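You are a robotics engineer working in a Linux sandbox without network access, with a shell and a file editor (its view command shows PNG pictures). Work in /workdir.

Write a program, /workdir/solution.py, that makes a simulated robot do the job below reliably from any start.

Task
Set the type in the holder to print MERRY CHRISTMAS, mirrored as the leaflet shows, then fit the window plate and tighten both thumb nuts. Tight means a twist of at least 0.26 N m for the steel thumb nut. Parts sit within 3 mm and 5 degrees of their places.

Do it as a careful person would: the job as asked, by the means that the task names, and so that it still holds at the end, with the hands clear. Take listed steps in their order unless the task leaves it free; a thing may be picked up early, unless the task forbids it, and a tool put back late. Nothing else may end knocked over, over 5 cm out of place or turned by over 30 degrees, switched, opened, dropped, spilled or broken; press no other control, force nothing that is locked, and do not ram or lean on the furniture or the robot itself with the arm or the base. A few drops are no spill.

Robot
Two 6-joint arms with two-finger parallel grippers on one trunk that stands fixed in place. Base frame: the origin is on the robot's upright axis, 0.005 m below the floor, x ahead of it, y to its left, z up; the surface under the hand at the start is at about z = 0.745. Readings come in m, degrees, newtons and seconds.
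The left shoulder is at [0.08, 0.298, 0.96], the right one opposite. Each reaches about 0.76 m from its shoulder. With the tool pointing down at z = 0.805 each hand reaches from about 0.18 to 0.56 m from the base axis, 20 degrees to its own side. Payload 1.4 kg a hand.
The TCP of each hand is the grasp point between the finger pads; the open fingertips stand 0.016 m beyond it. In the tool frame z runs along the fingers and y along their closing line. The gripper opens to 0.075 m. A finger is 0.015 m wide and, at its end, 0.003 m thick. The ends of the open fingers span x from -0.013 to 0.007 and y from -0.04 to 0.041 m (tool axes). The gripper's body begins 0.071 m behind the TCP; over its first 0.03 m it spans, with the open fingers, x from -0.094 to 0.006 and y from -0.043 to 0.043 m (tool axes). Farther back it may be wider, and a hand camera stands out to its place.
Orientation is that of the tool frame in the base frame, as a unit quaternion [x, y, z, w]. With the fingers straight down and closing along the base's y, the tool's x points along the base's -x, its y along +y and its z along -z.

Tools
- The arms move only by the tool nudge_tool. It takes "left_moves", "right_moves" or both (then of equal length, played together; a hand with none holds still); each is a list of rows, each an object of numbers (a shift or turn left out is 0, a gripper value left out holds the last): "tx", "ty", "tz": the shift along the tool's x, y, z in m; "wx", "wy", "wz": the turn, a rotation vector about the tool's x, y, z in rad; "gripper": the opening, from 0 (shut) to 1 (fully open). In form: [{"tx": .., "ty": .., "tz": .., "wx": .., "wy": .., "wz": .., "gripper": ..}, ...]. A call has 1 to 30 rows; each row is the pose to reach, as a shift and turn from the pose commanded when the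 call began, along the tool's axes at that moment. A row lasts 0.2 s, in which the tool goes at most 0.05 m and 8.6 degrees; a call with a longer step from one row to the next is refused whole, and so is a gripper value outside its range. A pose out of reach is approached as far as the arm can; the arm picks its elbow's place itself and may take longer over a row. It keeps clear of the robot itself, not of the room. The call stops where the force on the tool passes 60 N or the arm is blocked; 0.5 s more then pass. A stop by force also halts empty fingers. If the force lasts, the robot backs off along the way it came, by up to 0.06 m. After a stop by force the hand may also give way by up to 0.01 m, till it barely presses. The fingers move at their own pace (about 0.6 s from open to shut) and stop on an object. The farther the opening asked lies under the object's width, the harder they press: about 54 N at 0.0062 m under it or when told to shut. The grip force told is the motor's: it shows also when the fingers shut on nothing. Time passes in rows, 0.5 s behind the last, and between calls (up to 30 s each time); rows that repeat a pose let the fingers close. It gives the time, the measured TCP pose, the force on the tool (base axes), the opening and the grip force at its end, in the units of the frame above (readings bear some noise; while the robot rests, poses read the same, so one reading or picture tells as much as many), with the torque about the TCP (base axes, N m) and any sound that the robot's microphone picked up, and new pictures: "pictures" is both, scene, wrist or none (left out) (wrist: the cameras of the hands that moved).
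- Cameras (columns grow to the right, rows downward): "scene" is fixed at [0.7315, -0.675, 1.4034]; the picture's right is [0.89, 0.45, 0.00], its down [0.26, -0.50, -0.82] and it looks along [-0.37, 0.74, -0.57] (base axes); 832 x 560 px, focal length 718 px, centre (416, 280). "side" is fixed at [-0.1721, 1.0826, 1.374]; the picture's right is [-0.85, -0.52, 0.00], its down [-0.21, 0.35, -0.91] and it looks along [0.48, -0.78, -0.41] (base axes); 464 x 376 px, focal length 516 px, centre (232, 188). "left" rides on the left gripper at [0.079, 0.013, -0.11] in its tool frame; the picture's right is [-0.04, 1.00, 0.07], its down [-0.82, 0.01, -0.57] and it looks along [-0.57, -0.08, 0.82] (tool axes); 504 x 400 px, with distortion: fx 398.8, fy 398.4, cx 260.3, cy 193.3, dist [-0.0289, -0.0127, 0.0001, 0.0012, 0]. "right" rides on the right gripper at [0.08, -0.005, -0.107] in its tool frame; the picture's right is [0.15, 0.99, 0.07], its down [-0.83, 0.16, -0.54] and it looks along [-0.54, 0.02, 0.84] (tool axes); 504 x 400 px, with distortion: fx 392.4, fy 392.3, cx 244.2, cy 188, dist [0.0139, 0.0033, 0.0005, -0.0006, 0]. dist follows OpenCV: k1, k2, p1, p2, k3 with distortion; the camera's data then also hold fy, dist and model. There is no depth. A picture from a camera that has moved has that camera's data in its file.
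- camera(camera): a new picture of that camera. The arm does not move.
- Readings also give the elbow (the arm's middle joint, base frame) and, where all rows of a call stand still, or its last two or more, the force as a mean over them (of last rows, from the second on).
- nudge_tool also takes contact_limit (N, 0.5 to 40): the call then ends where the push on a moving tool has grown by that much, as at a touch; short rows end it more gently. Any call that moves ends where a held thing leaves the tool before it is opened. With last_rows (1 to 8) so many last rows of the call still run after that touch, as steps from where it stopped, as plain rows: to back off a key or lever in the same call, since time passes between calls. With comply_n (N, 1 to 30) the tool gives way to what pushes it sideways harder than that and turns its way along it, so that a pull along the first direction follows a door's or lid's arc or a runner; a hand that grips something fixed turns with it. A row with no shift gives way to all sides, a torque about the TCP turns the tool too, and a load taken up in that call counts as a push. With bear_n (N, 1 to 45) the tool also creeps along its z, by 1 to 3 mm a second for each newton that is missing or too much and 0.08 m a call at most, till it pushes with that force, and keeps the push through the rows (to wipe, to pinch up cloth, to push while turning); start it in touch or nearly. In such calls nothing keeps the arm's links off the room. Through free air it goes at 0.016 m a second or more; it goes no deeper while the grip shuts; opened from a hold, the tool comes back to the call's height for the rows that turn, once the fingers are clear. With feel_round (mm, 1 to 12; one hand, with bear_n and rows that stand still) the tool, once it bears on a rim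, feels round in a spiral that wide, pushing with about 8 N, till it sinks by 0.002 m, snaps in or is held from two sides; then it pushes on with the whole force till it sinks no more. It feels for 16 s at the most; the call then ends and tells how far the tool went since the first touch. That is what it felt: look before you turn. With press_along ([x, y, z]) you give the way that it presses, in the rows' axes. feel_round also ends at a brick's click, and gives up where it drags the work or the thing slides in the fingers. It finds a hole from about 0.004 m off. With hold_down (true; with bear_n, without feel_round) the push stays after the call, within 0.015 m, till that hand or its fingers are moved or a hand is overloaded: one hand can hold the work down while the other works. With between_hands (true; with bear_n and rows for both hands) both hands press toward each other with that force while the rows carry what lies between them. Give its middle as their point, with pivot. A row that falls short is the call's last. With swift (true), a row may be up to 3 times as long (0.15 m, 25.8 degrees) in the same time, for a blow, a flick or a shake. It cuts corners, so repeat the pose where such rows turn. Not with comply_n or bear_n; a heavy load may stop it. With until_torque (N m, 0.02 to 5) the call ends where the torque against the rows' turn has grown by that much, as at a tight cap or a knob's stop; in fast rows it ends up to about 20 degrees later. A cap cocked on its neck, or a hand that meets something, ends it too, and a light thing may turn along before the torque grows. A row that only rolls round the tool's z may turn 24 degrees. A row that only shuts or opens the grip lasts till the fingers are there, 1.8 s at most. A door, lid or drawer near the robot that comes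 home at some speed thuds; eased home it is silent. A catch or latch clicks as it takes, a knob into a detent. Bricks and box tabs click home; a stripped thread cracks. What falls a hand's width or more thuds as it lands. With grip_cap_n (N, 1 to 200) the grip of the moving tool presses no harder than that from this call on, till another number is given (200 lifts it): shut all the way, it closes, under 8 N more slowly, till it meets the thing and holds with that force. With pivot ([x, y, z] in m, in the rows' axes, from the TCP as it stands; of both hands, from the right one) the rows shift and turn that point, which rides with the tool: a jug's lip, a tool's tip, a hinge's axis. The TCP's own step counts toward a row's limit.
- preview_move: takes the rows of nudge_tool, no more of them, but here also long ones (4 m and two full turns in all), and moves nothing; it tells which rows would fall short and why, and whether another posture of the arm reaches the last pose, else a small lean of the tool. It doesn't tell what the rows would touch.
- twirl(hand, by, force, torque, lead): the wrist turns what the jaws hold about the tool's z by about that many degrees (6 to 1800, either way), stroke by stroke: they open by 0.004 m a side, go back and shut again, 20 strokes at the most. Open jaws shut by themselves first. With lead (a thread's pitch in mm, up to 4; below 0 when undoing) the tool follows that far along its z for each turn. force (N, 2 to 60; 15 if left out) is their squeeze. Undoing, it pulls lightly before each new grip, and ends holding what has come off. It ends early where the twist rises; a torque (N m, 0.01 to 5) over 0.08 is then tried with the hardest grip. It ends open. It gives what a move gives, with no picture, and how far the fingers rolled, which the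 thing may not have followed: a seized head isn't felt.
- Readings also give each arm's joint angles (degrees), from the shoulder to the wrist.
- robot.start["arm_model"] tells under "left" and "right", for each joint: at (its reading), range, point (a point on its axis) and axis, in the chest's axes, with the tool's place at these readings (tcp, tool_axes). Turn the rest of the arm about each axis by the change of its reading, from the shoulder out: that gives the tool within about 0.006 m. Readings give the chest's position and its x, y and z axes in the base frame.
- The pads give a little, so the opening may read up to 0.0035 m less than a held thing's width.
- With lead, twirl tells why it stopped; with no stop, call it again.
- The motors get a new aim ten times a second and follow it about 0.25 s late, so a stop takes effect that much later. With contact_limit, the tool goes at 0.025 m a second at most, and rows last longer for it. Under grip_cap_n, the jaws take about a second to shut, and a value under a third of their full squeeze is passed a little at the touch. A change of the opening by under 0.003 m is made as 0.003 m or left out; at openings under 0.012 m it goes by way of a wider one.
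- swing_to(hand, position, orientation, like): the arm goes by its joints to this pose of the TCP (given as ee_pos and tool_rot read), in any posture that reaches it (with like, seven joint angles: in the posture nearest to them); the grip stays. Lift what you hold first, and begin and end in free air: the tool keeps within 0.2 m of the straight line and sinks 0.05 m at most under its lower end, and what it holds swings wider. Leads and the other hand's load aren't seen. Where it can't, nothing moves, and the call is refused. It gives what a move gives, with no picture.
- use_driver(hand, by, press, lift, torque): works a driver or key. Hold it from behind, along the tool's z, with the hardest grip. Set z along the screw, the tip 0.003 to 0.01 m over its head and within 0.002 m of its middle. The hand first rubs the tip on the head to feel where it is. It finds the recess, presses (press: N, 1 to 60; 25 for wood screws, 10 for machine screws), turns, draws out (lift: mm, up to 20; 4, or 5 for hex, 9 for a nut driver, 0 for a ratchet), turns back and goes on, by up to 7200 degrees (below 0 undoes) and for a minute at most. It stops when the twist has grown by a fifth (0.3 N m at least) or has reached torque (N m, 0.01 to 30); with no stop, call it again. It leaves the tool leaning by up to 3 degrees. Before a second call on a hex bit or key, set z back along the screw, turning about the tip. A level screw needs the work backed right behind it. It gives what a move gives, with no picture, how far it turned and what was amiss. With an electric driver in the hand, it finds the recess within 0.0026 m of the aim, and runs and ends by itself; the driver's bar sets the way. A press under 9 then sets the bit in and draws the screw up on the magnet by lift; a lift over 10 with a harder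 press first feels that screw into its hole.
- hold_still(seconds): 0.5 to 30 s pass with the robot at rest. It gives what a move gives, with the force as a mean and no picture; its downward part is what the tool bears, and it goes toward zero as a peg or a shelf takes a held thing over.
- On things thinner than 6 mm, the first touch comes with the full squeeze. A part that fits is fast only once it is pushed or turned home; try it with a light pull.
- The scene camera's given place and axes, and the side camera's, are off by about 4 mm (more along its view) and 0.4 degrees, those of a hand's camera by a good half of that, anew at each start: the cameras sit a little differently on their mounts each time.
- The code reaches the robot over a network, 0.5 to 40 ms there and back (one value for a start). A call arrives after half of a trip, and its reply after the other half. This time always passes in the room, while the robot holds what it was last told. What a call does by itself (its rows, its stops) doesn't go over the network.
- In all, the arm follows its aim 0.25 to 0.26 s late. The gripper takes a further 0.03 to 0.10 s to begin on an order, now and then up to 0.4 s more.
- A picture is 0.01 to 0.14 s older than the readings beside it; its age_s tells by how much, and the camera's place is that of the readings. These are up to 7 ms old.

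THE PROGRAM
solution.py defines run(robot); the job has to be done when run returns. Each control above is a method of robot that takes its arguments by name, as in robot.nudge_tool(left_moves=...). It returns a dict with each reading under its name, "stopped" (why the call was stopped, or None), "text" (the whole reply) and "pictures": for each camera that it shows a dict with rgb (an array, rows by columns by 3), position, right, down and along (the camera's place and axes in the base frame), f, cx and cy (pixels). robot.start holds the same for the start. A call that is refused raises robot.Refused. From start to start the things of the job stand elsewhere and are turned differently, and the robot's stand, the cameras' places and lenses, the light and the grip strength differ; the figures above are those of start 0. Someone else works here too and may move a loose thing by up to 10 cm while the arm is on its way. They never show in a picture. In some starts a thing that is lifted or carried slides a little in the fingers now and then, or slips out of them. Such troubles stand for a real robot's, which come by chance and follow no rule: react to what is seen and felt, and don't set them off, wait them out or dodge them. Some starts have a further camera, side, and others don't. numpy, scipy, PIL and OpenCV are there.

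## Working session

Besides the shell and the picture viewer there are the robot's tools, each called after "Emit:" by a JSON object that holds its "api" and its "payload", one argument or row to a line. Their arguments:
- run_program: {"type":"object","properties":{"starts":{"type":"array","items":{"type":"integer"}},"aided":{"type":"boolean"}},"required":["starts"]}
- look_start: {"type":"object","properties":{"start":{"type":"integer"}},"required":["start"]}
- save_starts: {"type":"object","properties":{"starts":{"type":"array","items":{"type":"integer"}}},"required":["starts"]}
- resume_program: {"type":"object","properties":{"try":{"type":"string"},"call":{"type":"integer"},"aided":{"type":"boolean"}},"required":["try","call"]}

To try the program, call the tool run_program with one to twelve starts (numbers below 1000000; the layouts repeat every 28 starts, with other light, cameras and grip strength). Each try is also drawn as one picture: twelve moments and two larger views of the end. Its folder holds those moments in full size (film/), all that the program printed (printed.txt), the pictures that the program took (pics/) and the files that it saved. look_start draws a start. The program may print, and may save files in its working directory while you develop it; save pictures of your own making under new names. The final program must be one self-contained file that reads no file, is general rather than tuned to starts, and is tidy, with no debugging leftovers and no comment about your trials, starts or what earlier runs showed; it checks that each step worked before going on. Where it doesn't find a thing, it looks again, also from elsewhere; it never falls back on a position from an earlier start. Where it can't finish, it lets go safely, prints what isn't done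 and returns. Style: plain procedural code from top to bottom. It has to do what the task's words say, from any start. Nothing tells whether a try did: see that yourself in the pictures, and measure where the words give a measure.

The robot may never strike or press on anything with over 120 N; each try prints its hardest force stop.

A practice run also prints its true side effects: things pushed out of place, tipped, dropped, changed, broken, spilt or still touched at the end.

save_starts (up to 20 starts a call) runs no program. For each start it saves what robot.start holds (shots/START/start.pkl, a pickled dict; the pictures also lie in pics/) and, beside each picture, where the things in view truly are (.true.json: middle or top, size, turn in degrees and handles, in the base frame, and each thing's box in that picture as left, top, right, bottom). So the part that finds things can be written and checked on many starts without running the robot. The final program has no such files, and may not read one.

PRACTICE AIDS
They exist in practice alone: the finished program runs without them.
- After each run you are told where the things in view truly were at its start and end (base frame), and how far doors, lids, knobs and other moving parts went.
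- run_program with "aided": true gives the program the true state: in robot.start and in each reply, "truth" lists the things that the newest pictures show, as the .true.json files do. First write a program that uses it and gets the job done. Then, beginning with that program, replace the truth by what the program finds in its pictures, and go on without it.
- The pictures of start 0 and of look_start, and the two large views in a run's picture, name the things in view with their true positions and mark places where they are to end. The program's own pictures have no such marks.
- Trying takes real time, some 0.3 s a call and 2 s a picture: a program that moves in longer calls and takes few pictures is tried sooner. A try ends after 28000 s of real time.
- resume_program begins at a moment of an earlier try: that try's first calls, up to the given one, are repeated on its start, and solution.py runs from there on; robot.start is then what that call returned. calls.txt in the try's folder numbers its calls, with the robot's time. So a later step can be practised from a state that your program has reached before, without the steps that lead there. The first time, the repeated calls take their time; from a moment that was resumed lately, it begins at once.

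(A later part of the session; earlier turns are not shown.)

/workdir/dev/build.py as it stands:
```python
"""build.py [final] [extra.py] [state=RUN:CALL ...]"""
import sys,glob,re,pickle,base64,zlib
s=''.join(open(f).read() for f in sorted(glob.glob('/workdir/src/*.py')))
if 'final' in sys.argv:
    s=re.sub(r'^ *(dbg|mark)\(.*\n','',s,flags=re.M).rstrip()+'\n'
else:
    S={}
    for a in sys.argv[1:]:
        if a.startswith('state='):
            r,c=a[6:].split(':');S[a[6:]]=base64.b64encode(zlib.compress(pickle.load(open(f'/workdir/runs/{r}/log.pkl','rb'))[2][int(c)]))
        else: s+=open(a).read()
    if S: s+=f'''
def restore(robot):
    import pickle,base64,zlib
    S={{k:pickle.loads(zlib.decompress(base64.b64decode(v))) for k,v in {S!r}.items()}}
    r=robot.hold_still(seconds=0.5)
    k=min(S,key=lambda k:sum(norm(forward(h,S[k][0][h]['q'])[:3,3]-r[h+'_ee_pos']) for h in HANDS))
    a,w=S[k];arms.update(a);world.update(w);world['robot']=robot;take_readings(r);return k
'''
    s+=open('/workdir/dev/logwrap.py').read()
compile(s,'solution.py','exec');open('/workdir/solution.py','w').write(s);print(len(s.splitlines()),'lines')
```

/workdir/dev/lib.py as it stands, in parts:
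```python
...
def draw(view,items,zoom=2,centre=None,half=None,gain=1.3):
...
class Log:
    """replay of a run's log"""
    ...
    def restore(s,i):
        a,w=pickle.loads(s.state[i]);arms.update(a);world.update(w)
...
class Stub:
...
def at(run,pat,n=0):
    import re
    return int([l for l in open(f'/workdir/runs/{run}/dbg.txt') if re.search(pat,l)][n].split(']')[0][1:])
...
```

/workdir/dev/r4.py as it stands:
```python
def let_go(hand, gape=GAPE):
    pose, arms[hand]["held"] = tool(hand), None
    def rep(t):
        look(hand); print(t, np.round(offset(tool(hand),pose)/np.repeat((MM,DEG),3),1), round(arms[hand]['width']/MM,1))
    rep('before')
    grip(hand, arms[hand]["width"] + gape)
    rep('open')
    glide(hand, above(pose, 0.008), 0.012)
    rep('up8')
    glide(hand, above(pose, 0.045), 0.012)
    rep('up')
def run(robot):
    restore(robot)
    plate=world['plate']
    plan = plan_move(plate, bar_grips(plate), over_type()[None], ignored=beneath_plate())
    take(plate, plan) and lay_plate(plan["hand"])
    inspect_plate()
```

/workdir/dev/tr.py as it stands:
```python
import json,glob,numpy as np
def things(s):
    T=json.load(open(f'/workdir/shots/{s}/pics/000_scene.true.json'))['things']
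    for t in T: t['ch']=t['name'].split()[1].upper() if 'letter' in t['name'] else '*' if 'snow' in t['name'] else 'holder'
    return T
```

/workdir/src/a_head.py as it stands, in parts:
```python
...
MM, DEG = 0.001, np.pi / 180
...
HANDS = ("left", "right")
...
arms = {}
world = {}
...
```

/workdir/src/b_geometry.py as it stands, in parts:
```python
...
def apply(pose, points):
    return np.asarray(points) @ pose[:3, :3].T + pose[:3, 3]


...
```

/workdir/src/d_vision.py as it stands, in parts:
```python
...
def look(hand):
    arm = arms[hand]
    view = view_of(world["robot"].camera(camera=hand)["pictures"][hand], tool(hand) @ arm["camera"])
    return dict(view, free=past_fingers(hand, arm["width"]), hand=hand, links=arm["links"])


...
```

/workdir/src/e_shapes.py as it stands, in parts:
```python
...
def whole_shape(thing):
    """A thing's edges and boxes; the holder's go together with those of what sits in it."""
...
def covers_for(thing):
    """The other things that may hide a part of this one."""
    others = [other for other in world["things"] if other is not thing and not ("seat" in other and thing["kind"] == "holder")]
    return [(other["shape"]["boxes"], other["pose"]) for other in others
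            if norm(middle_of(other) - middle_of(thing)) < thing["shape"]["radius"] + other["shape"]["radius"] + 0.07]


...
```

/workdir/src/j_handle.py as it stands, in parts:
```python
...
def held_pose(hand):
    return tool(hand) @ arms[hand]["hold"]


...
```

View /tmp/a.jpg

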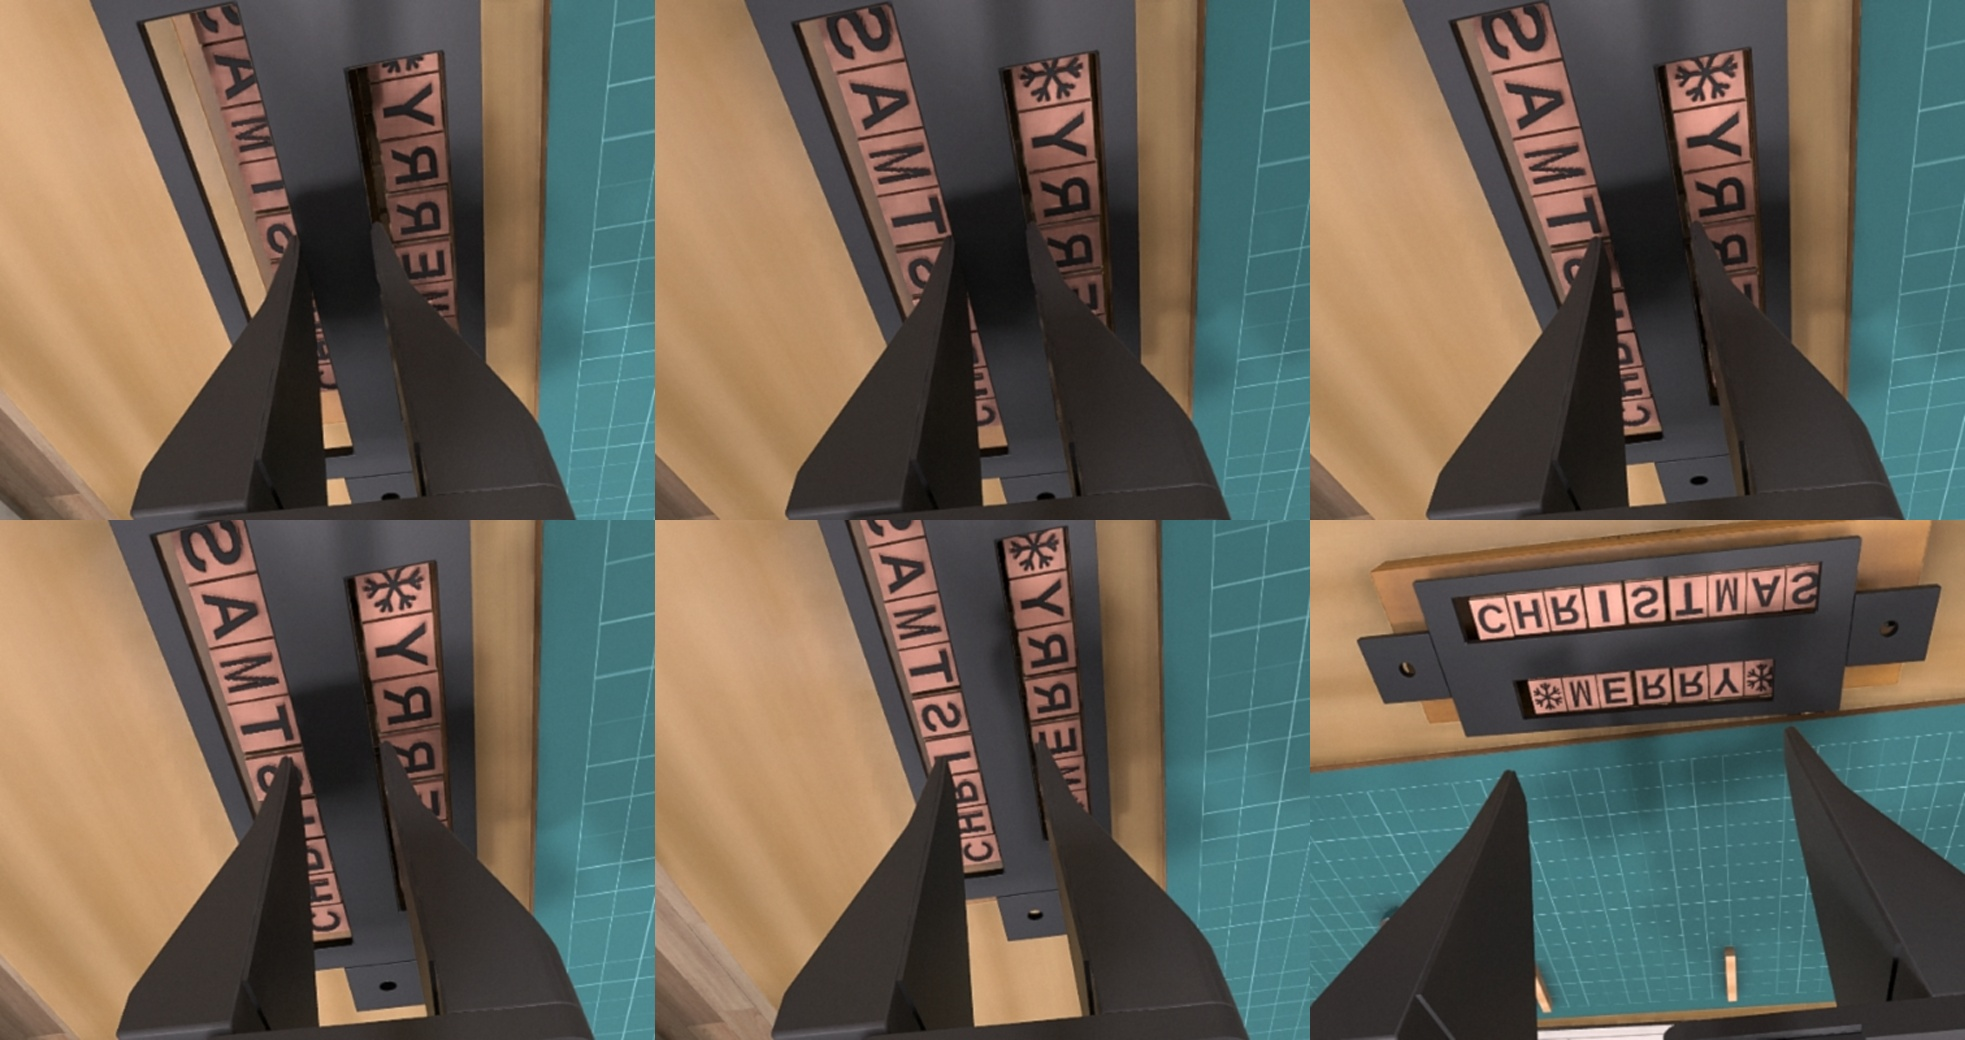

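```bash
cd /workdir && cat dev/lib.py dev/logwrap.py; cat src/d_vision.py
```

```text
import os;os.environ['OMP_NUM_THREADS']=os.environ['OPENBLAS_NUM_THREADS']='1'
import glob,sys,pickle,time
for _f in sorted(glob.glob('/workdir/src/*.py')): exec(compile(open(_f).read(),_f,'exec'))
from plot import panel,grid
from tr import things
np.set_printoptions(precision=2,suppress=True,linewidth=170)
def oldviews(s):
    import gridfit
    M,log=gridfit.load(f'/workdir/runs/007_start{s}/log.pkl');P=pickle.load(open(f'/workdir/dev/P{s}.pkl','rb'));V=[]
    for i,(t,R) in P.items():
        v=view_of(log[i]['pictures'][log[i]['h']],pose_of(t,R));v['hand']=log[i]['h'];v['log']=log[i];V.append(v)
    return V
def draw(view,items,zoom=2,centre=None,half=None,gain=1.3):
    im=view['rgb'];o=np.zeros(2)
    if centre is not None:
        c=project(view,np.array(centre,float)).round();o=c-half;im=cv2.getRectSubPix(im.astype(np.uint8),(2*half+1,2*half+1),tuple(map(float,c)))
    im=cv2.convertScaleAbs(cv2.resize(im,None,fx=zoom,fy=zoom,interpolation=cv2.INTER_CUBIC).clip(0,255),alpha=gain)[...,::-1].copy()
    for k,(sh,pose,*cov) in enumerate(items):
        e=in_sight(view,sh,pose,*cov)
        for p in (project(view,apply(pose,e[:,:3]))-o+.5)*zoom-.5: cv2.circle(im,tuple((p*16).round().astype(int).tolist()),14,[(0,255,0),(255,0,255),(0,255,255),(255,255,0)][k%4],-1,cv2.LINE_AA,4)
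    return im
class Log:
    """replay of a run's log"""
    def __init__(s,run):
        if not os.path.isdir(f'/workdir/runs/{run}'): run=os.path.basename(sorted(glob.glob(f'/workdir/runs/*_start{run}'))[-1])
        s.run=run;s.start,s.calls,s.state=pickle.load(open(f'/workdir/runs/{run}/log.pkl','rb'))
    def pic(s,i):
        (h,p),=s.calls[i][2]['pictures'].items();return h,dict(p,rgb=s.dec(p['rgb']))
    def dec(s,b): return cv2.imdecode(np.fromfile(f'/workdir/runs/{s.run}/pics.bin',np.uint8,b[1],offset=b[0]) if isinstance(b,tuple) else b,1)
    def restore(s,i):
        a,w=pickle.loads(s.state[i]);arms.update(a);world.update(w)
def dbg(*a): print(*['%.3g'%x if isinstance(x,(float,np.floating)) else x for x in a])
def mark(*a): pass
class Stub:
    def __init__(s,L): s.L=L;s.start=dict(L.start,pictures={k:dict(p,rgb=L.dec(p['rgb'])) for k,p in L.start['pictures'].items()})
    def swing_to(s,**k): return s.start
    hold_still=nudge_tool=swing_to
    def camera(s,camera): return {'pictures':dict([s.L.pic(s.i)])}
def views(L,lo=0,hi=10**9):
    R=world['robot']=Stub(L)
    for i,(n,k,r) in enumerate(L.calls[:hi]):
        if i<lo-12 or isinstance(r,str): continue
        if 'left_ee_pos' in r: take_readings(r)
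        if n=='camera' and i>=lo and k['camera'] in HANDS: R.i=i;yield dict(look(k['camera']),i=i)
def truth(s):
    """true things in the calibrated frame (start state)"""
    T=things(s);H=T[0];u=H['size'][0]/260;Z=world['holder']['pose']@inv(shift(*H['centre'][:2],H['foot_top_z'][0]+19.5*u)@spin(2,H['yaw']*DEG))
    for t in T: t['pose']=Z@shift(*t['centre'][:2],t['foot_top_z'][0])@spin(2,t['yaw']*DEG);t['mid']=apply(Z,t['centre'])
    return T[1:]
def at(run,pat,n=0):
    import re
    return int([l for l in open(f'/workdir/runs/{run}/dbg.txt') if re.search(pat,l)][n].split(']')[0][1:])
def survey_views(L):
    L.restore(min(L.state));return list(views(L,at(L.run,'calibrated right'),at(L.run,'busy')))

# ---- development logging
import pickle as _pk, time as _tm, traceback as _tb, builtins as _bi
_LOG=[];_STATE={};_TXT=open('dbg.txt','w',buffering=1);_PF=open('pics.bin','wb')
def _put(b):
    o=_PF.tell();_PF.write(b.tobytes());return (o,len(b))
def dbg(*a):
    with np.printoptions(precision=2,suppress=True,linewidth=200):
        _TXT.write('[%d] '%len(_LOG)+' '.join('%.3g'%x if isinstance(x,(float,np.floating)) else str(x) for x in a)+'\n')
class _Rec:
    def __init__(s,r): s._r=r;s.start=r.start;s.Refused=r.Refused
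    def __getattr__(s,n):
        def f(**k):
            try: r=getattr(s._r,n)(**k)
            except s._r.Refused as e:
                _LOG.append((n,k,str(e)));dbg('REFUSED',n,e);raise
            _LOG.append((n,k,_pack(r)))
            if r.get('stopped'): dbg('STOPPED',r['stopped'])
            odd={a:b for a,b in r.items() if not a.startswith(('left_','right_','chest','left joints allow','right joints allow')) and a not in('stopped','text','pictures','clock','taken','truth')}
            if odd: dbg('SAID',n,odd)
            return r
        return f
def _pack(r):
    d={a:b for a,b in r.items() if a not in('text','pictures','truth')}
    d['pictures']={k:dict(c,rgb=_put(cv2.imencode('.png',c['rgb'])[1])) for k,c in r.get('pictures',{}).items()}
    return d
def mark(name):
    _STATE[len(_LOG)]=_pk.dumps((arms,{k:v for k,v in world.items() if k not in('robot','views')}));dbg('MARK',name)
_run=run
def run(robot):
    t=_tm.time();c=_tm.process_time()
    try: _run(_Rec(robot))
    except Exception: dbg(_tb.format_exc());_bi.print(_tb.format_exc()[-300:])
    _bi.print('real %.0f cpu %.0f MB %d'%(_tm.time()-t,_tm.process_time()-c,__import__('resource').getrusage(0).ru_maxrss/1024))
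    _pk.dump((_pack(robot.start),_LOG,_STATE),open('log.pkl','wb'));_PF.close()
# ---------------------------------------------------------------- pictures

def optics_of(picture):
    lens = [[picture["f"], 0, picture["cx"] - 0.5], [0, picture.get("fy", picture["f"]), picture["cy"] - 0.5], [0, 0, 1]]
    return {"lens": np.array(lens), "dist": np.array(picture.get("dist", np.zeros(5)), float),
            "free": np.pad(np.ones(np.subtract(picture["rgb"].shape[:2], 6), np.uint8), 3)}


def view_of(picture, pose):
    """A picture with its lens, its place and its brightness slopes (in 64ths)."""
    rgb = picture["rgb"].astype(np.float32)
    soft = cv2.GaussianBlur(rgb, (0, 0), 0.8)
    gain = 80 / np.sqrt(cv2.blur(rgb.mean(2), (21, 21)) + 10)[..., None]
    return dict(optics_of(picture), pose=pose, rgb=np.uint8(cv2.GaussianBlur(rgb, (0, 0), 0.5) + 0.5),
                du=np.int16(cv2.Sobel(soft, -1, 1, 0) * gain), dv=np.int16(cv2.Sobel(soft, -1, 0, 1) * gain))


def blot(mask, pixels):
    outline = cv2.convexHull(pixels.round().astype(np.int32))
    cv2.fillConvexPoly(mask, outline, 0)
    cv2.polylines(mask, [outline], True, 0, 9)


def past_fingers(hand, width):
    """The part of a hand's picture that the hand itself leaves free."""
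    view = dict(arms[hand]["optics"], pose=arms[hand]["camera"])
    free = view["free"].copy()
    for points in fingers(width) + [CORNERS * [0.05, 0.06, 0.01] - [0.043, 0, 0.079]]:
        blot(free, project(view, points))
    return free


def look(hand):
    arm = arms[hand]
    view = view_of(world["robot"].camera(camera=hand)["pictures"][hand], tool(hand) @ arm["camera"])
    return dict(view, free=past_fingers(hand, arm["width"]), hand=hand, links=arm["links"])


def project(view, points):
    """Pixels of points; those behind or far beside the camera land outside the picture."""
    local = (points - view["pose"][:3, 3]) @ view["pose"][:3, :3]
    depth = np.maximum(local[..., 2], 1e-4)
    x, y = np.clip(local[..., 0] / depth, -1.1, 1.1), np.clip(local[..., 1] / depth, -1.1, 1.1)
    k1, k2, p1, p2, _ = view["dist"]
    r2 = x * x + y * y
    bulge = 1 + r2 * (k1 + k2 * r2)
    x, y = x * bulge + 2 * p1 * x * y + p2 * (r2 + 2 * x * x), y * bulge + p1 * (r2 + 2 * y * y) + 2 * p2 * x * y
    lens = view["lens"]
    return np.stack([x * lens[0, 0] + lens[0, 2], y * lens[1, 1] + lens[1, 2]], -1)


def sight_lines(view, pixels):
    flat = cv2.undistortPoints(np.asarray(pixels, float).reshape(-1, 1, 2), view["lens"], view["dist"])[:, 0]
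    return np.c_[flat, np.ones(len(flat))] @ view["pose"][:3, :3].T


def sample(image, pixels):
    """The image's values at pixels, 0 outside it."""
    flat = pixels.reshape(-1, 2).astype(np.float32)
    padded = np.zeros((len(flat) // 1024 + 1, 1024, 2), np.float32)
    padded.reshape(-1, 2)[:len(flat)] = flat
    values = cv2.remap(image, padded, None, cv2.INTER_LINEAR).reshape((-1,) + image.shape[2:])
    return np.float32(values[:len(flat)]).reshape(pixels.shape[:-1] + image.shape[2:])


def redness(rgb):
    """Above 0 for wood, well below 0 for the mat."""
    red, green = np.float32(rgb[..., 0]), np.float32(rgb[..., 1])
    return (red - green) / (red + green + 10)


def level_grid(low, high, z, step):
    """Points of a level plane: x grows with the row, y with the column."""
    x, y = np.meshgrid(np.arange(low[0], high[0], step), np.arange(low[1], high[1], step), indexing="ij")
    return np.stack([x, y, np.full_like(x, z)], -1)


def behind(eye, points, boxes, slack=0.2 * MM):
    """Which points are hidden from the eye by boxes (pairs of corners), all in one frame."""
    pace = (1 / (points - eye + 1e-12)).T
    a, b = (boxes[:, 0] + slack - eye)[..., None] * pace, (boxes[:, 1] - slack - eye)[..., None] * pace
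    enter, leave = np.minimum(a, b).max(1), np.maximum(a, b).min(1)
    return ((enter < leave) & (enter < 1) & (leave > 0)).any(0)


def in_sight(view, shape, pose, covers=()):
    """The edge points of a shape at pose that the view shows. covers: (boxes, pose) of things in the way."""
    eye = view["pose"][:3, 3]
    own_eye, edges = apply(inv(pose), eye), shape["edges"]
    towards = own_eye - edges[:, :3]
    facing = (towards * edges[:, 6:9]).sum(1) >= 0.17 * norm(towards, axis=1) * norm(edges[:, 6:9], axis=1)
    edges = edges[facing & (sample(view["free"], project(view, apply(pose, edges[:, :3]))) > 0.99)]
    edges = edges[~behind(own_eye, edges[:, :3], shape["boxes"])]
    for boxes, place in covers:
        back = inv(place)
        edges = edges[~behind(apply(back, eye), apply(back @ pose, edges[:, :3]), boxes, -0.7 * MM)]
    return edges


def edge_pixels(view, edges, pose):
    """Points, pixels and pixel normals (to the darker side, if one is known) of edge points."""
    points = apply(pose, edges[:, :3])
    pixels = project(view, points)
    along = project(view, points + 1e-4 * edges[:, 3:6] @ pose[:3, :3].T) - pixels
    return points, pixels, along[:, ::-1] * [-1, 1] / (norm(along, axis=1)[:, None] + 1e-12)


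def edge_strength(view, pixels, normals, signed):
    """How strong an edge runs through each pixel across its normal."""
    du, dv = sample(view["du"], pixels) / 64, sample(view["dv"], pixels) / 64
    nu, nv = normals[..., :1].astype(np.float32), normals[..., 1:].astype(np.float32)
    across, along = du * nu + dv * nv, du * nv - dv * nu
    size = np.sqrt(np.einsum("...k,...k", across, across) / 2.5)
    return np.where(signed, -across[..., 0], size), np.sqrt(np.einsum("...k,...k", along, along) / 2.5)


def edge_merit(view, pixels, normals, signed):
    across, along = edge_strength(view, pixels, normals, signed)
    clear = np.maximum(across - 1.5 * along - 0.4, 0)
    return clear / (clear + 1.5)


def merits(views, shape, pose, shifts, covers=()):
    """How well (0 to 1) the shape's edges are borne out at the pose moved by each of the shifts."""
    total, count = np.zeros(len(shifts)), 0.1 * len(shape["edges"])
    for view in views:
        edges = in_sight(view, shape, pose, covers)
        if len(edges):
            points, _, normals = edge_pixels(view, edges, pose)
            pixels = project(view, points + shifts[:, None])
            total += edge_merit(view, pixels, normals, edges[:, 6:9].any(1)).sum(1)
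            count += len(edges)
    return total / count


def merit(views, shape, pose, covers=()):
    return merits(views, shape, pose, np.zeros((1, 3)), covers)[0]


def edge_matches(view, edges, pose, reach):
    """Points and normals of edge points, the picture's edge nearest to each, and the weight of that match."""
    points, pixels, normals = edge_pixels(view, edges, pose)
    steps = np.arange(-reach - 0.5, reach + 0.6, 0.5)
    line = pixels[:, None] + steps[:, None] * normals[:, None]
    across, along = edge_strength(view, line, normals[:, None], edges[:, 6:9].any(1)[:, None])
    left, middle, right = across[:, :-2], across[:, 1:-1], across[:, 2:]
    clear = np.maximum(middle - along[:, 1:-1] - 0.4, 0) * ((middle >= left) & (middle > right))
    best = (np.sqrt(clear) * np.exp(-(steps[1:-1] / reach) ** 2)).argmax(1)
    left, middle, right, clear = (a[np.arange(len(best)), best] for a in (left, middle, right, clear))
    found = steps[best + 1] + 0.25 * np.clip((right - left) / np.maximum(2 * middle - left - right, 1e-6), -1, 1)
    return points, normals, pixels + found[:, None] * normals, clear / (clear + 2.5)


def fit(views, shape, pose, spread, reaches=(4, 2.5, 1.5), covers=(), axes=np.eye(3), prior=None):
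    """Refine a pose on the edges in the views. spread: how far it may be off, in shift and turn about axes.

    Gives the pose and the information matrix that the pictures alone lend it."""
    prior = pose if prior is None else prior
    frame = np.kron(np.eye(2), axes)
    firmness = frame @ np.diag(1 / np.square(spread)) @ frame.T
    information = np.zeros((6, 6))
    for reach in reaches:
        seen = [(view, in_sight(view, shape, pose, covers)) for view in views]
        matches = [(view, edges[:, :3]) + edge_matches(view, edges, pose, reach)[1:] for view, edges in seen if len(edges)]
        for _ in range(3):
            information, pull = np.zeros((6, 6)), firmness @ offset(prior, pose)
            for view, own, normals, found, weight in matches:
                points = apply(pose, own)
                pixels = project(view, points + 1e-5 * np.eye(4, 3)[:, None])
                slope = ((pixels[:3] - pixels[3]) * normals).sum(2).T / 1e-5
                slope = np.c_[slope, np.cross(points - pose[:3, 3], slope)]
                miss = ((found - pixels[3]) * normals).sum(1)
                trust = weight / (1 + (miss / (0.4 * reach)) ** 2) / 0.7 ** 2
                information += (slope * trust[:, None]).T @ slope
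                pull += slope.T @ (trust * miss)
            pose = displaced(pose, np.linalg.solve(information + firmness, pull))
    return pose, information


def edge_line(start, end, step, face=(0, 0, 0)):
    """Edge points: place, direction and, where the face to its left is the brighter one, that face's normal."""
    start, end = np.array(start, float), np.array(end, float)
    length = norm(end - start) + 1e-9
    count = max(1, round(length / step))
    places = start + (np.arange(count)[:, None] + 0.5) / count * (end - start)
    return np.c_[places, np.tile(np.r_[(end - start) / length, face], (count, 1))]


def edge_loop(corners, z, step, face=(0, 0, 0)):
    return np.vstack([edge_line((*a, z), (*b, z), step, face) for a, b in zip(corners, corners[1:] + corners[:1])])


def rectangle(half_x, half_y, y=0.0):
    return [(-half_x, y - half_y), (half_x, y - half_y), (half_x, y + half_y), (-half_x, y + half_y)]


def circle(radius, count, x=0.0):
    return [(x + radius * np.cos(a), radius * np.sin(a)) for a in np.arange(count) * 2 * np.pi / count]


def box(half_x, half_y, bottom, top, x=0.0, y=0.0):
    return np.array([[x - half_x, y - half_y, bottom], [x + half_x, y + half_y, top]])


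def shape_of(edges, boxes, unit):
    boxes = np.array(boxes) * unit
    corners = np.vstack([(low + high) / 2 + CORNERS * (high - low) / 2 for low, high in boxes])
    middle = (corners.min(0) + corners.max(0)) / 2
    return {"edges": np.vstack(edges) * np.r_[[unit] * 3, [1] * 6], "boxes": boxes, "corners": corners, "middle": middle,
            "radius": norm(corners - middle, axis=1).max()}


def square_shifts(reach, step):
    line = np.arange(-round(reach / step), round(reach / step) + 1) * step
    return np.array([(x, y, 0) for x in line for y in line])
```

```bash
cd /workdir && cut -c1-170 src/e_shapes.py
```

```text
# ---------------------------------------------------------------- the parts' shapes, in 260ths of the holder's length

UP = (0, 0, 1)
HOLDER_HEIGHT, POCKET_DEPTH, STUD_X, STUD_HEIGHT = 19.5, 6.5, 115, 16.3
POCKET_ENDS, POCKET_Y, BLOCK_WIDTH = (61.8, 79.3), (21, -21), 17
PLATE_THICKNESS, NUT_RADIUS, NUT_HEIGHT, FACE_HEIGHT = 4, 13, 12.5, 28.5

# The mirrored type faces: stroke width, half width and half height of the face, and strokes as x, y, x, y, ...
FACES = {
    "A": (2.1, 9, 6.1, [(-5.1, -7, 0, 7, 5.1, -7), (-3, -2, 3, -2)]),
    "C": (2.2, 9, 9, [(-4.6, 3.4, -2.3, 5.2, 1, 5.4, 3.4, 4.2, 4.6, 1.4, 4.6, -1.4, 3.4, -4.2, 1, -5.4, -2.3, -5.2,
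                       -4.6, -3.4)]),
    "E": (2.6, 5.4, 6.7, [(-6, 5.8, 6, 5.8), (-6, -5.8, 6, -5.8), (4, -6, 4, 6), (-3.7, 0, 4, 0)]),
    "H": (2.5, 9, 6.2, [(-4, -7, -4, 7), (4, -7, 4, 7), (-4, 0.2, 4, 0.2)]),
    "I": (2.9, 9, 7.1, [(0, -7, 0, 7)]),
    "M": (1.5, 9, 7, [(-3.7, -7, -3.7, 7), (3.7, -7, 3.7, 7), (-3.4, 7, 0, -6.3, 3.4, 7)]),
    "R": (2.3, 9, 6.2, [(4.1, -7, 4.1, 7), (4, 5.4, -1.8, 5.5, -4.3, 3.7, -4.3, 1.3, -2, -0.6, 4, -0.4),
                        (-1.3, -0.8, -5.2, -7)]),
    "S": (2.4, 9, 9, [(-4, 4.5, -1.3, 6, 2, 5.8, 4.1, 4, 3.6, 1.4, -4, -0.9, -4.7, -4, -2.1, -5.8, 2.3, -5.7, 4.5, -3.9)]),
    "T": (2.8, 5.8, 7, [(-6, 6.1, 6, 6.1), (0, -7, 0, 6)]),
    "Y": (2.5, 9, 6.8, [(-4.9, 7, 0, -1, 4.9, 7), (0, -1, 0, -7)]),
    "*": (1.2, 9, 9, [(0, 0, 0, 6.9), (-2, 6.05, 0, 4.15, 2, 6.05)]),
}


def holder_shape(unit):
    """Origin in the middle of the top face, y toward the short pocket."""
    edges = [edge_loop(rectangle(130, 42), 0, 4), edge_loop(rectangle(130, 42), -HOLDER_HEIGHT, 8)]
    for half_length, y in zip(POCKET_ENDS, POCKET_Y):
        edges += [edge_loop(rectangle(half_length, 13.2, y)[::-1], 0, 4, UP),
                  edge_loop(rectangle(half_length, 13.2, y), -POCKET_DEPTH, 6, UP)]
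    boxes = [box(130, 42, -HOLDER_HEIGHT, -POCKET_DEPTH), box(130, 7.8, -HOLDER_HEIGHT, 0)]
    for side in (1, -1):
        boxes += [box(130, 3.9, -HOLDER_HEIGHT, 0, 0, side * 38.1), box(25.35, 42, -HOLDER_HEIGHT, 0, side * 104.65),
                  box(34.1, 21, -HOLDER_HEIGHT, 0, side * 95.9, 21), box(3, 3, -1, STUD_HEIGHT, side * STUD_X)]
    return shape_of(edges, boxes, unit)


def plate_shape(unit):
    """Origin in the middle of the lower face, y toward the short window."""
    side = [(97.5, -40), (97.5, -17), (134, -17), (134, 17), (97.5, 17), (97.5, 40)]
    edges = [edge_loop(circle(3.5, 10, x), PLATE_THICKNESS, 3) for x in (STUD_X, -STUD_X)]
    for z, step in ((PLATE_THICKNESS, 4), (0, 8)):
        edges += [edge_loop(corners, z, step) for corners in
                  (side + [(-x, -y) for x, y in side], rectangle(81.5, 10.7, -21), rectangle(64, 10.7, 21))]
    parts = [(81.5, 10.3, 0, 0)]
    for s in (1, -1):
        parts += [(97.5, 4.15, 0, s * 35.85), (8, 40, s * 89.5, 0), (16.75, 20, s * 80.75, 20), (26.25, 17, s * 107.75, 0)]
    return shape_of(edges, [box(a, b, 0, PLATE_THICKNESS, x, y) for a, b, x, y in parts], unit)


def nut_shape(unit):
    """Origin in the middle of the lower face of its collar."""
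    edges = [edge_loop(circle(NUT_RADIUS, 40), NUT_HEIGHT, 9), edge_loop(circle(3, 14)[::-1], NUT_HEIGHT, 9, UP)]
    return shape_of(edges, [box(NUT_RADIUS * np.cos(a), NUT_RADIUS * np.sin(a), 0, NUT_HEIGHT)
                            for a in np.array([22, 45, 68]) * DEG], unit)


@functools.cache
def ink(sign):
    """A type face as seen from above: 20 x 20 units, ten pixels to the unit, rows along its y."""
    width, half_width, half_height, strokes = FACES[sign]
    image = np.zeros((201, 201), np.uint8)
    for stroke, angle in itertools.product(strokes, np.arange(6 if sign == "*" else 1) * 60 * DEG):
        corners = np.reshape(stroke, (-1, 2)) @ spin(2, angle)[:2, :2]
        cv2.polylines(image, [np.int32(corners * 10 + 100.5)], False, 1, round(width * 10 - 0.5))
    away = np.abs(np.arange(-100, 101)) / 10
    return image * (away <= half_width) * (away[:, None] <= half_height)


@functools.cache
def block_shape(unit, sign=None):
    """Origin in the middle of the foot's sole, y toward the letter's head."""
    edges = [edge_loop(rectangle(8.5, 12.5), z, 2.5) for z in (0, 5.7)] + [edge_loop(rectangle(8.25, 9.3), 27.8, 1.5)]
    for y in (1, -1):
        edges.append(edge_line((-8.5, 9.4 * y, 5.7), (8.5, 9.4 * y, 5.7), 2.5))
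        for x in (8.5, -8.5):
            edges += [edge_line((x, 9.4 * y, 6.5), (x, 9.4 * y, 26.5), 2), edge_line((x, 12.5 * y, 0), (x, 12.5 * y, 5.7), 2)]
    for outline in cv2.findContours(ink(sign), cv2.RETR_LIST, cv2.CHAIN_APPROX_NONE)[0] if sign else ():
        edges.append(edge_loop((outline[::15, 0] / 10 - 10).tolist(), FACE_HEIGHT, 9, UP))
    return shape_of(edges, [box(8.5, 12.5, 0, 5.7), box(8.5, 9.4, 0, 27.8)], unit)


def battens_shape(unit):
    """The two battens under the plate, in its frame."""
    return shape_of([np.zeros((0, 9))], [box(9, 50, -10, 0, x) for x in (86, -86)], unit)


def thing_of(kind, pose, sign=None):
    unit = world["unit"]
    shape = block_shape(unit, sign) if kind == "block" else \
        {"holder": holder_shape, "plate": plate_shape, "battens": battens_shape, "nut": nut_shape}[kind](unit)
    return {"kind": kind, "sign": sign, "shape": shape, "pose": pose}


def middle_of(thing):
    return apply(thing["pose"], thing["shape"]["middle"])


def top_edges(thing):
    edges = thing["shape"]["edges"]
    return edges[edges[:, 2] > edges[:, 2].max() - 0.0012]


def whole_shape(thing):
    """A thing's edges and boxes; the holder's go together with those of what sits in it."""
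    edges, boxes = [thing["shape"]["edges"]], [thing["shape"]["boxes"]]
    for other in seated_things() if thing["kind"] == "holder" else ():
        seat = other["seat"]
        edges.append((top_edges(other).reshape(-1, 3) @ seat[:3, :3].T).reshape(-1, 9) + np.r_[seat[:3, 3], np.zeros(6)])
        boxes.append(np.sort(apply(seat, other["shape"]["boxes"]), axis=1))
    return dict(thing["shape"], edges=np.vstack(edges), boxes=np.vstack(boxes))


def covers_for(thing):
    """The other things that may hide a part of this one."""
    others = [other for other in world["things"] if other is not thing and not ("seat" in other and thing["kind"] == "holder")]
    return [(other["shape"]["boxes"], other["pose"]) for other in others
            if norm(middle_of(other) - middle_of(thing)) < thing["shape"]["radius"] + other["shape"]["radius"] + 0.07]


def off_mat(points):
    """How far points lie outside the mat's outline (below 0: inside)."""
    return (np.abs(apply(inv(world["mat"]), points))[..., :2] - world["mat size"]).max(-1)


def floor_at(points):
    return np.where(off_mat(points) < 0, MAT_TOP, TABLE_TOP)


def resting(shape, axes, place, floor):
    """The pose with these axes whose middle is over the place and whose lowest corner is on the floor."""
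    x, y, _ = place - axes[:3, :3] @ shape["middle"]
    return pose_of((x, y, floor - (shape["corners"] @ axes[2, :3]).min()), axes[:3, :3])
```

```bash
cd /workdir && sed -i 's/    pose, arms\[hand\]\["held"\] = tool(hand), None/    look(hand);mark("pre");pose, arms[hand]["held"] = tool(hand), None/' dev/r4.py && python dev/build.py dev/r4.py state=034_start21:976 state=034_start23:878
```

```text
2664 lines
```

Emit:
{"api": "resume_program", "payload": {
  "try": "034_start21",
  "call": 976,
  "aided": true
}}

```text
start 21: the program ran to its end; ended at 1856 s after 33 calls; force stops 0; side effects: none; picture: runs/043_start21/film.png
truly, at the start (base frame, m): wooden type holder middle [0.542, -0.008, 0.76], turned -76.0 degrees; snowflake type block middle [0.332, 0.225, 0.748], turned -140.0 degrees; letter m type block middle [0.48, -0.168, 0.756], turned 128.0 degrees; letter e type block middle [0.474, 0.202, 0.756], turned -173.0 degrees; letter r type block middle [0.334, -0.004, 0.748], turned -157.0 degrees; letter r type block middle [0.465, -0.23, 0.742], turned 40.0 degrees; letter y type block middle [0.735, -0.225, 0.756], turned 34.0 degrees; snowflake type block middle [0.374, -0.052, 0.748], turned -3.0 degrees; letter c type block middle [0.555, 0.244, 0.756], turned -153.0 degrees; letter h type block middle [0.538, -0.402, 0.745], turned -169.0 degrees; letter r type block middle [0.389, 0.022, 0.745], turned -67.0 degrees; letter i type block middle [0.35, -0.099, 0.748], turned 101.0 degrees; letter s type block middle [0.281, 0.081, 0.748], turned 159.0 degrees; letter t type block middle [0.42, -0.119, 0.745], turned 113.0 degrees; letter m type block middle [0.55, 0.154, 0.756], turned -163.0 degrees; letter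 a type block middle [0.55, -0.33, 0.756], turned 73.0 degrees
truly, at the end (base frame, m): wooden type holder middle [0.368, -0.002, 0.752], turned -78.0 degrees; snowflake type block middle [0.399, -0.049, 0.761], turned 102.0 degrees; letter m type block middle [0.396, -0.033, 0.761], turned -78.0 degrees; letter e type block middle [0.392, -0.016, 0.761], turned -78.0 degrees; letter r type block middle [0.388, 0.002, 0.761], turned -78.0 degrees; letter r type block middle [0.355, -0.041, 0.761], turned -78.0 degrees; letter y type block middle [0.381, 0.037, 0.761], turned -78.0 degrees; snowflake type block middle [0.378, 0.053, 0.761], turned 102.0 degrees; letter c type block middle [0.362, -0.075, 0.761], turned -78.0 degrees; letter h type block middle [0.359, -0.058, 0.761], turned 101.0 degrees; letter r type block middle [0.385, 0.02, 0.761], turned -78.0 degrees; letter i type block middle [0.352, -0.024, 0.761], turned -79.0 degrees; letter s type block middle [0.334, 0.062, 0.761], turned -78.0 degrees; letter t type block middle [0.344, 0.012, 0.761], turned -78.0 degrees; letter m type block middle [0.34, 0.029, 0.761], turned -78.0 degrees; letter a type block middle [0.337, 0.045, 0.761], turned -78.0 degrees
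before [0. 0. 0. 0. 0. 0.] 19.2
open [ 0.1 -0.1  0.1 -0.  -0.  -0. ] 24.1
up8 [-0.6  0.5  7.1  0.1  0.1  0.1] 24.1
up [-1.5  1.4 44.1  0.3  0.3 -0.1] 24.1
real 43 cpu 2 MB 136
```

Emit:
{"api": "resume_program", "payload": {
  "try": "034_start23",
  "call": 878,
  "aided": true
}}

```text
start 23: the program ran to its end; ended at 1654 s after 31 calls; force stops 0; side effects: none; picture: runs/044_start23/film.png
truly, at the start (base frame, m): wooden type holder middle [0.524, 0.083, 0.764], turned -93.0 degrees; snowflake type block middle [0.582, -0.147, 0.759], turned -156.0 degrees; letter m type block middle [0.547, 0.238, 0.759], turned 171.0 degrees; letter e type block middle [0.416, 0.157, 0.759], turned 134.0 degrees; letter r type block middle [0.368, 0.22, 0.752], turned 180.0 degrees; letter r type block middle [0.313, 0.02, 0.752], turned -127.0 degrees; letter y type block middle [0.417, -0.257, 0.752], turned -121.0 degrees; snowflake type block middle [0.461, 0.427, 0.752], turned 177.0 degrees; letter c type block middle [0.512, -0.243, 0.759], turned 90.0 degrees; letter h type block middle [0.36, 0.117, 0.749], turned 72.0 degrees; letter r type block middle [0.303, 0.068, 0.752], turned 150.0 degrees; letter i type block middle [0.403, -0.133, 0.752], turned -29.0 degrees; letter s type block middle [0.257, 0.195, 0.752], turned 1.0 degrees; letter t type block middle [0.364, 0.041, 0.749], turned 110.0 degrees; letter m type block middle [0.436, 0.025, 0.759], turned 1.0 degrees; letter a type block middle [0.624, 0.35, 0.759], turned -114.0 degrees
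truly, at the end (base frame, m): wooden type holder middle [0.341, 0.002, 0.756], turned -85.0 degrees; snowflake type block middle [0.357, 0.056, 0.765], turned -85.0 degrees; letter m type block middle [0.317, 0.036, 0.765], turned -85.0 degrees; letter e type block middle [0.363, -0.014, 0.765], turned -84.0 degrees; letter r type block middle [0.324, -0.034, 0.765], turned -85.0 degrees; letter r type block middle [0.36, 0.023, 0.765], turned -85.0 degrees; letter y type block middle [0.358, 0.039, 0.765], turned -85.0 degrees; snowflake type block middle [0.366, -0.048, 0.765], turned 95.0 degrees; letter c type block middle [0.327, -0.068, 0.765], turned -85.0 degrees; letter h type block middle [0.325, -0.052, 0.765], turned 95.0 degrees; letter r type block middle [0.362, 0.005, 0.765], turned -86.0 degrees; letter i type block middle [0.323, -0.017, 0.765], turned 95.0 degrees; letter s type block middle [0.321, 0.001, 0.765], turned -85.0 degrees; letter t type block middle [0.319, 0.019, 0.765], turned -85.0 degrees; letter m type block middle [0.365, -0.031, 0.765], turned -85.0 degrees; letter a type block middle [0.316, 0.053, 0.765], turned -85.0 degrees
before [0. 0. 0. 0. 0. 0.] 19.3
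open [ 0.   0.  -0.1  0.  -0.   0. ] 24.4
up8 [ 0.7  1.1  8.   0.1 -0.  -0. ] 24.4
up [ 0.2  0.6 44.8 -0.   0.   0.1] 24.4
real 36 cpu 1 MB 136
```

```bash
cd /workdir/dev && grep -E "held|confirm|over|PLATE" ../runs/043*/dbg.txt ../runs/044*/dbg.txt | cut -c21-150; cat > v1.py <<'EOF'
from lib import *
ims=[]
for r in sys.argv[1:]:
    L=Log(r);i=at(r,'MARK pre');L.restore(i);h=[h for h in HANDS if arms[h]['held']][0]
    R=world['robot']=Stub(L);R.i=i-1;v=look(h)
    P,H=world['plate'],world['holder'];P['pose']=held_pose(h)
    ims.append(draw(v,[(P['shape'],P['pose'],covers_for(P)),(whole_shape(H),H['pose'],covers_for(H))],2))
    print(apply(inv(H['pose']),v['pose'][:3,3])/MM, world['unit'])
cv2.imwrite('/tmp/a.jpg',np.hstack(ims))
EOF
python v1.py 043_start21 044_start23
```

```text
dbg.txt:[3]   confirm plate 0.696 [-2.57  0.67  0.69  0.14  0.41  0.63]
dbg.txt:[10]   held 0.618 [-1.42 -1.43  2.49  1.17 -0.11  0.1 ]
dbg.txt:[10]   confirm holder 0.597 [ 0.27 -0.66  0.32  0.19 -0.61  0.19]
dbg.txt:[10]   plate over [ 5.28 -3.66 39.41 -1.73 -0.64 -0.39]
dbg.txt:[17]   held 0.644 [-0.69  0.02 -0.03  0.01  0.27 -0.03]
dbg.txt:[17]   confirm holder 0.636 [ 0.85 -0.73 -0.19  0.02 -0.19 -0.01]
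dbg.txt:[17]   plate over [-0.6  -0.35 29.16 -0.19  0.62  0.01]
dbg.txt:[21]   held 0.621 [-0.18  0.09  0.25  0.61 -0.01  0.03]
dbg.txt:[21]   confirm holder 0.642 [-1.48 -1.33 -0.03  0.06  0.08 -0.17]
dbg.txt:[21]   plate over [-1.12  1.64 26.64 -0.97  0.38  0.16]
dbg.txt:[33]   PLATE [0.62 0.38 0.38 0.52 0.5 ] [ 1.37 -0.25  0.05  0.03 -0.01  0.2 ]
dbg.txt:[4]   confirm plate 0.595 [ 0.69  2.83 -0.17 -0.16  0.09 -0.42]
dbg.txt:[11]   held 0.51 [ 1.96  1.73  2.12 -0.73  0.19 -0.14]
dbg.txt:[11]   confirm holder 0.586 [ 1.76  2.56  0.37  0.29  0.01 -0.34]
dbg.txt:[11]   plate over [ 1.38 -5.65 38.77 -0.59 -0.17  1.48]
dbg.txt:[14]   held 0.554 [ 0.01  0.29 -0.58  2.55  0.2   0.17]
dbg.txt:[14]   confirm holder 0.6 [-1.71  1.82 -0.17  0.13  0.47  0.46]
dbg.txt:[14]   plate over [ 2.29  1.16 28.73  3.2  -0.36 -0.66]
dbg.txt:[18]   held 0.573 [ 0.84  0.21 -0.61  1.47 -0.22 -0.1 ]
dbg.txt:[18]   confirm holder 0.582 [-0.42 -0.16 -0.04 -0.05  0.17 -0.01]
dbg.txt:[18]   plate over [ 0.73  0.5  26.82  1.77  0.45  0.16]
dbg.txt:[31]   PLATE [0.36 0.64 0.62 0.31 0.29] [-6.86  3.2  16.34  0.12 -0.    0.81]
[-97.13  10.69 148.39] 0.0009869672391373437
[ 93.48  18.88 151.78] 0.0009771202845312876
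```

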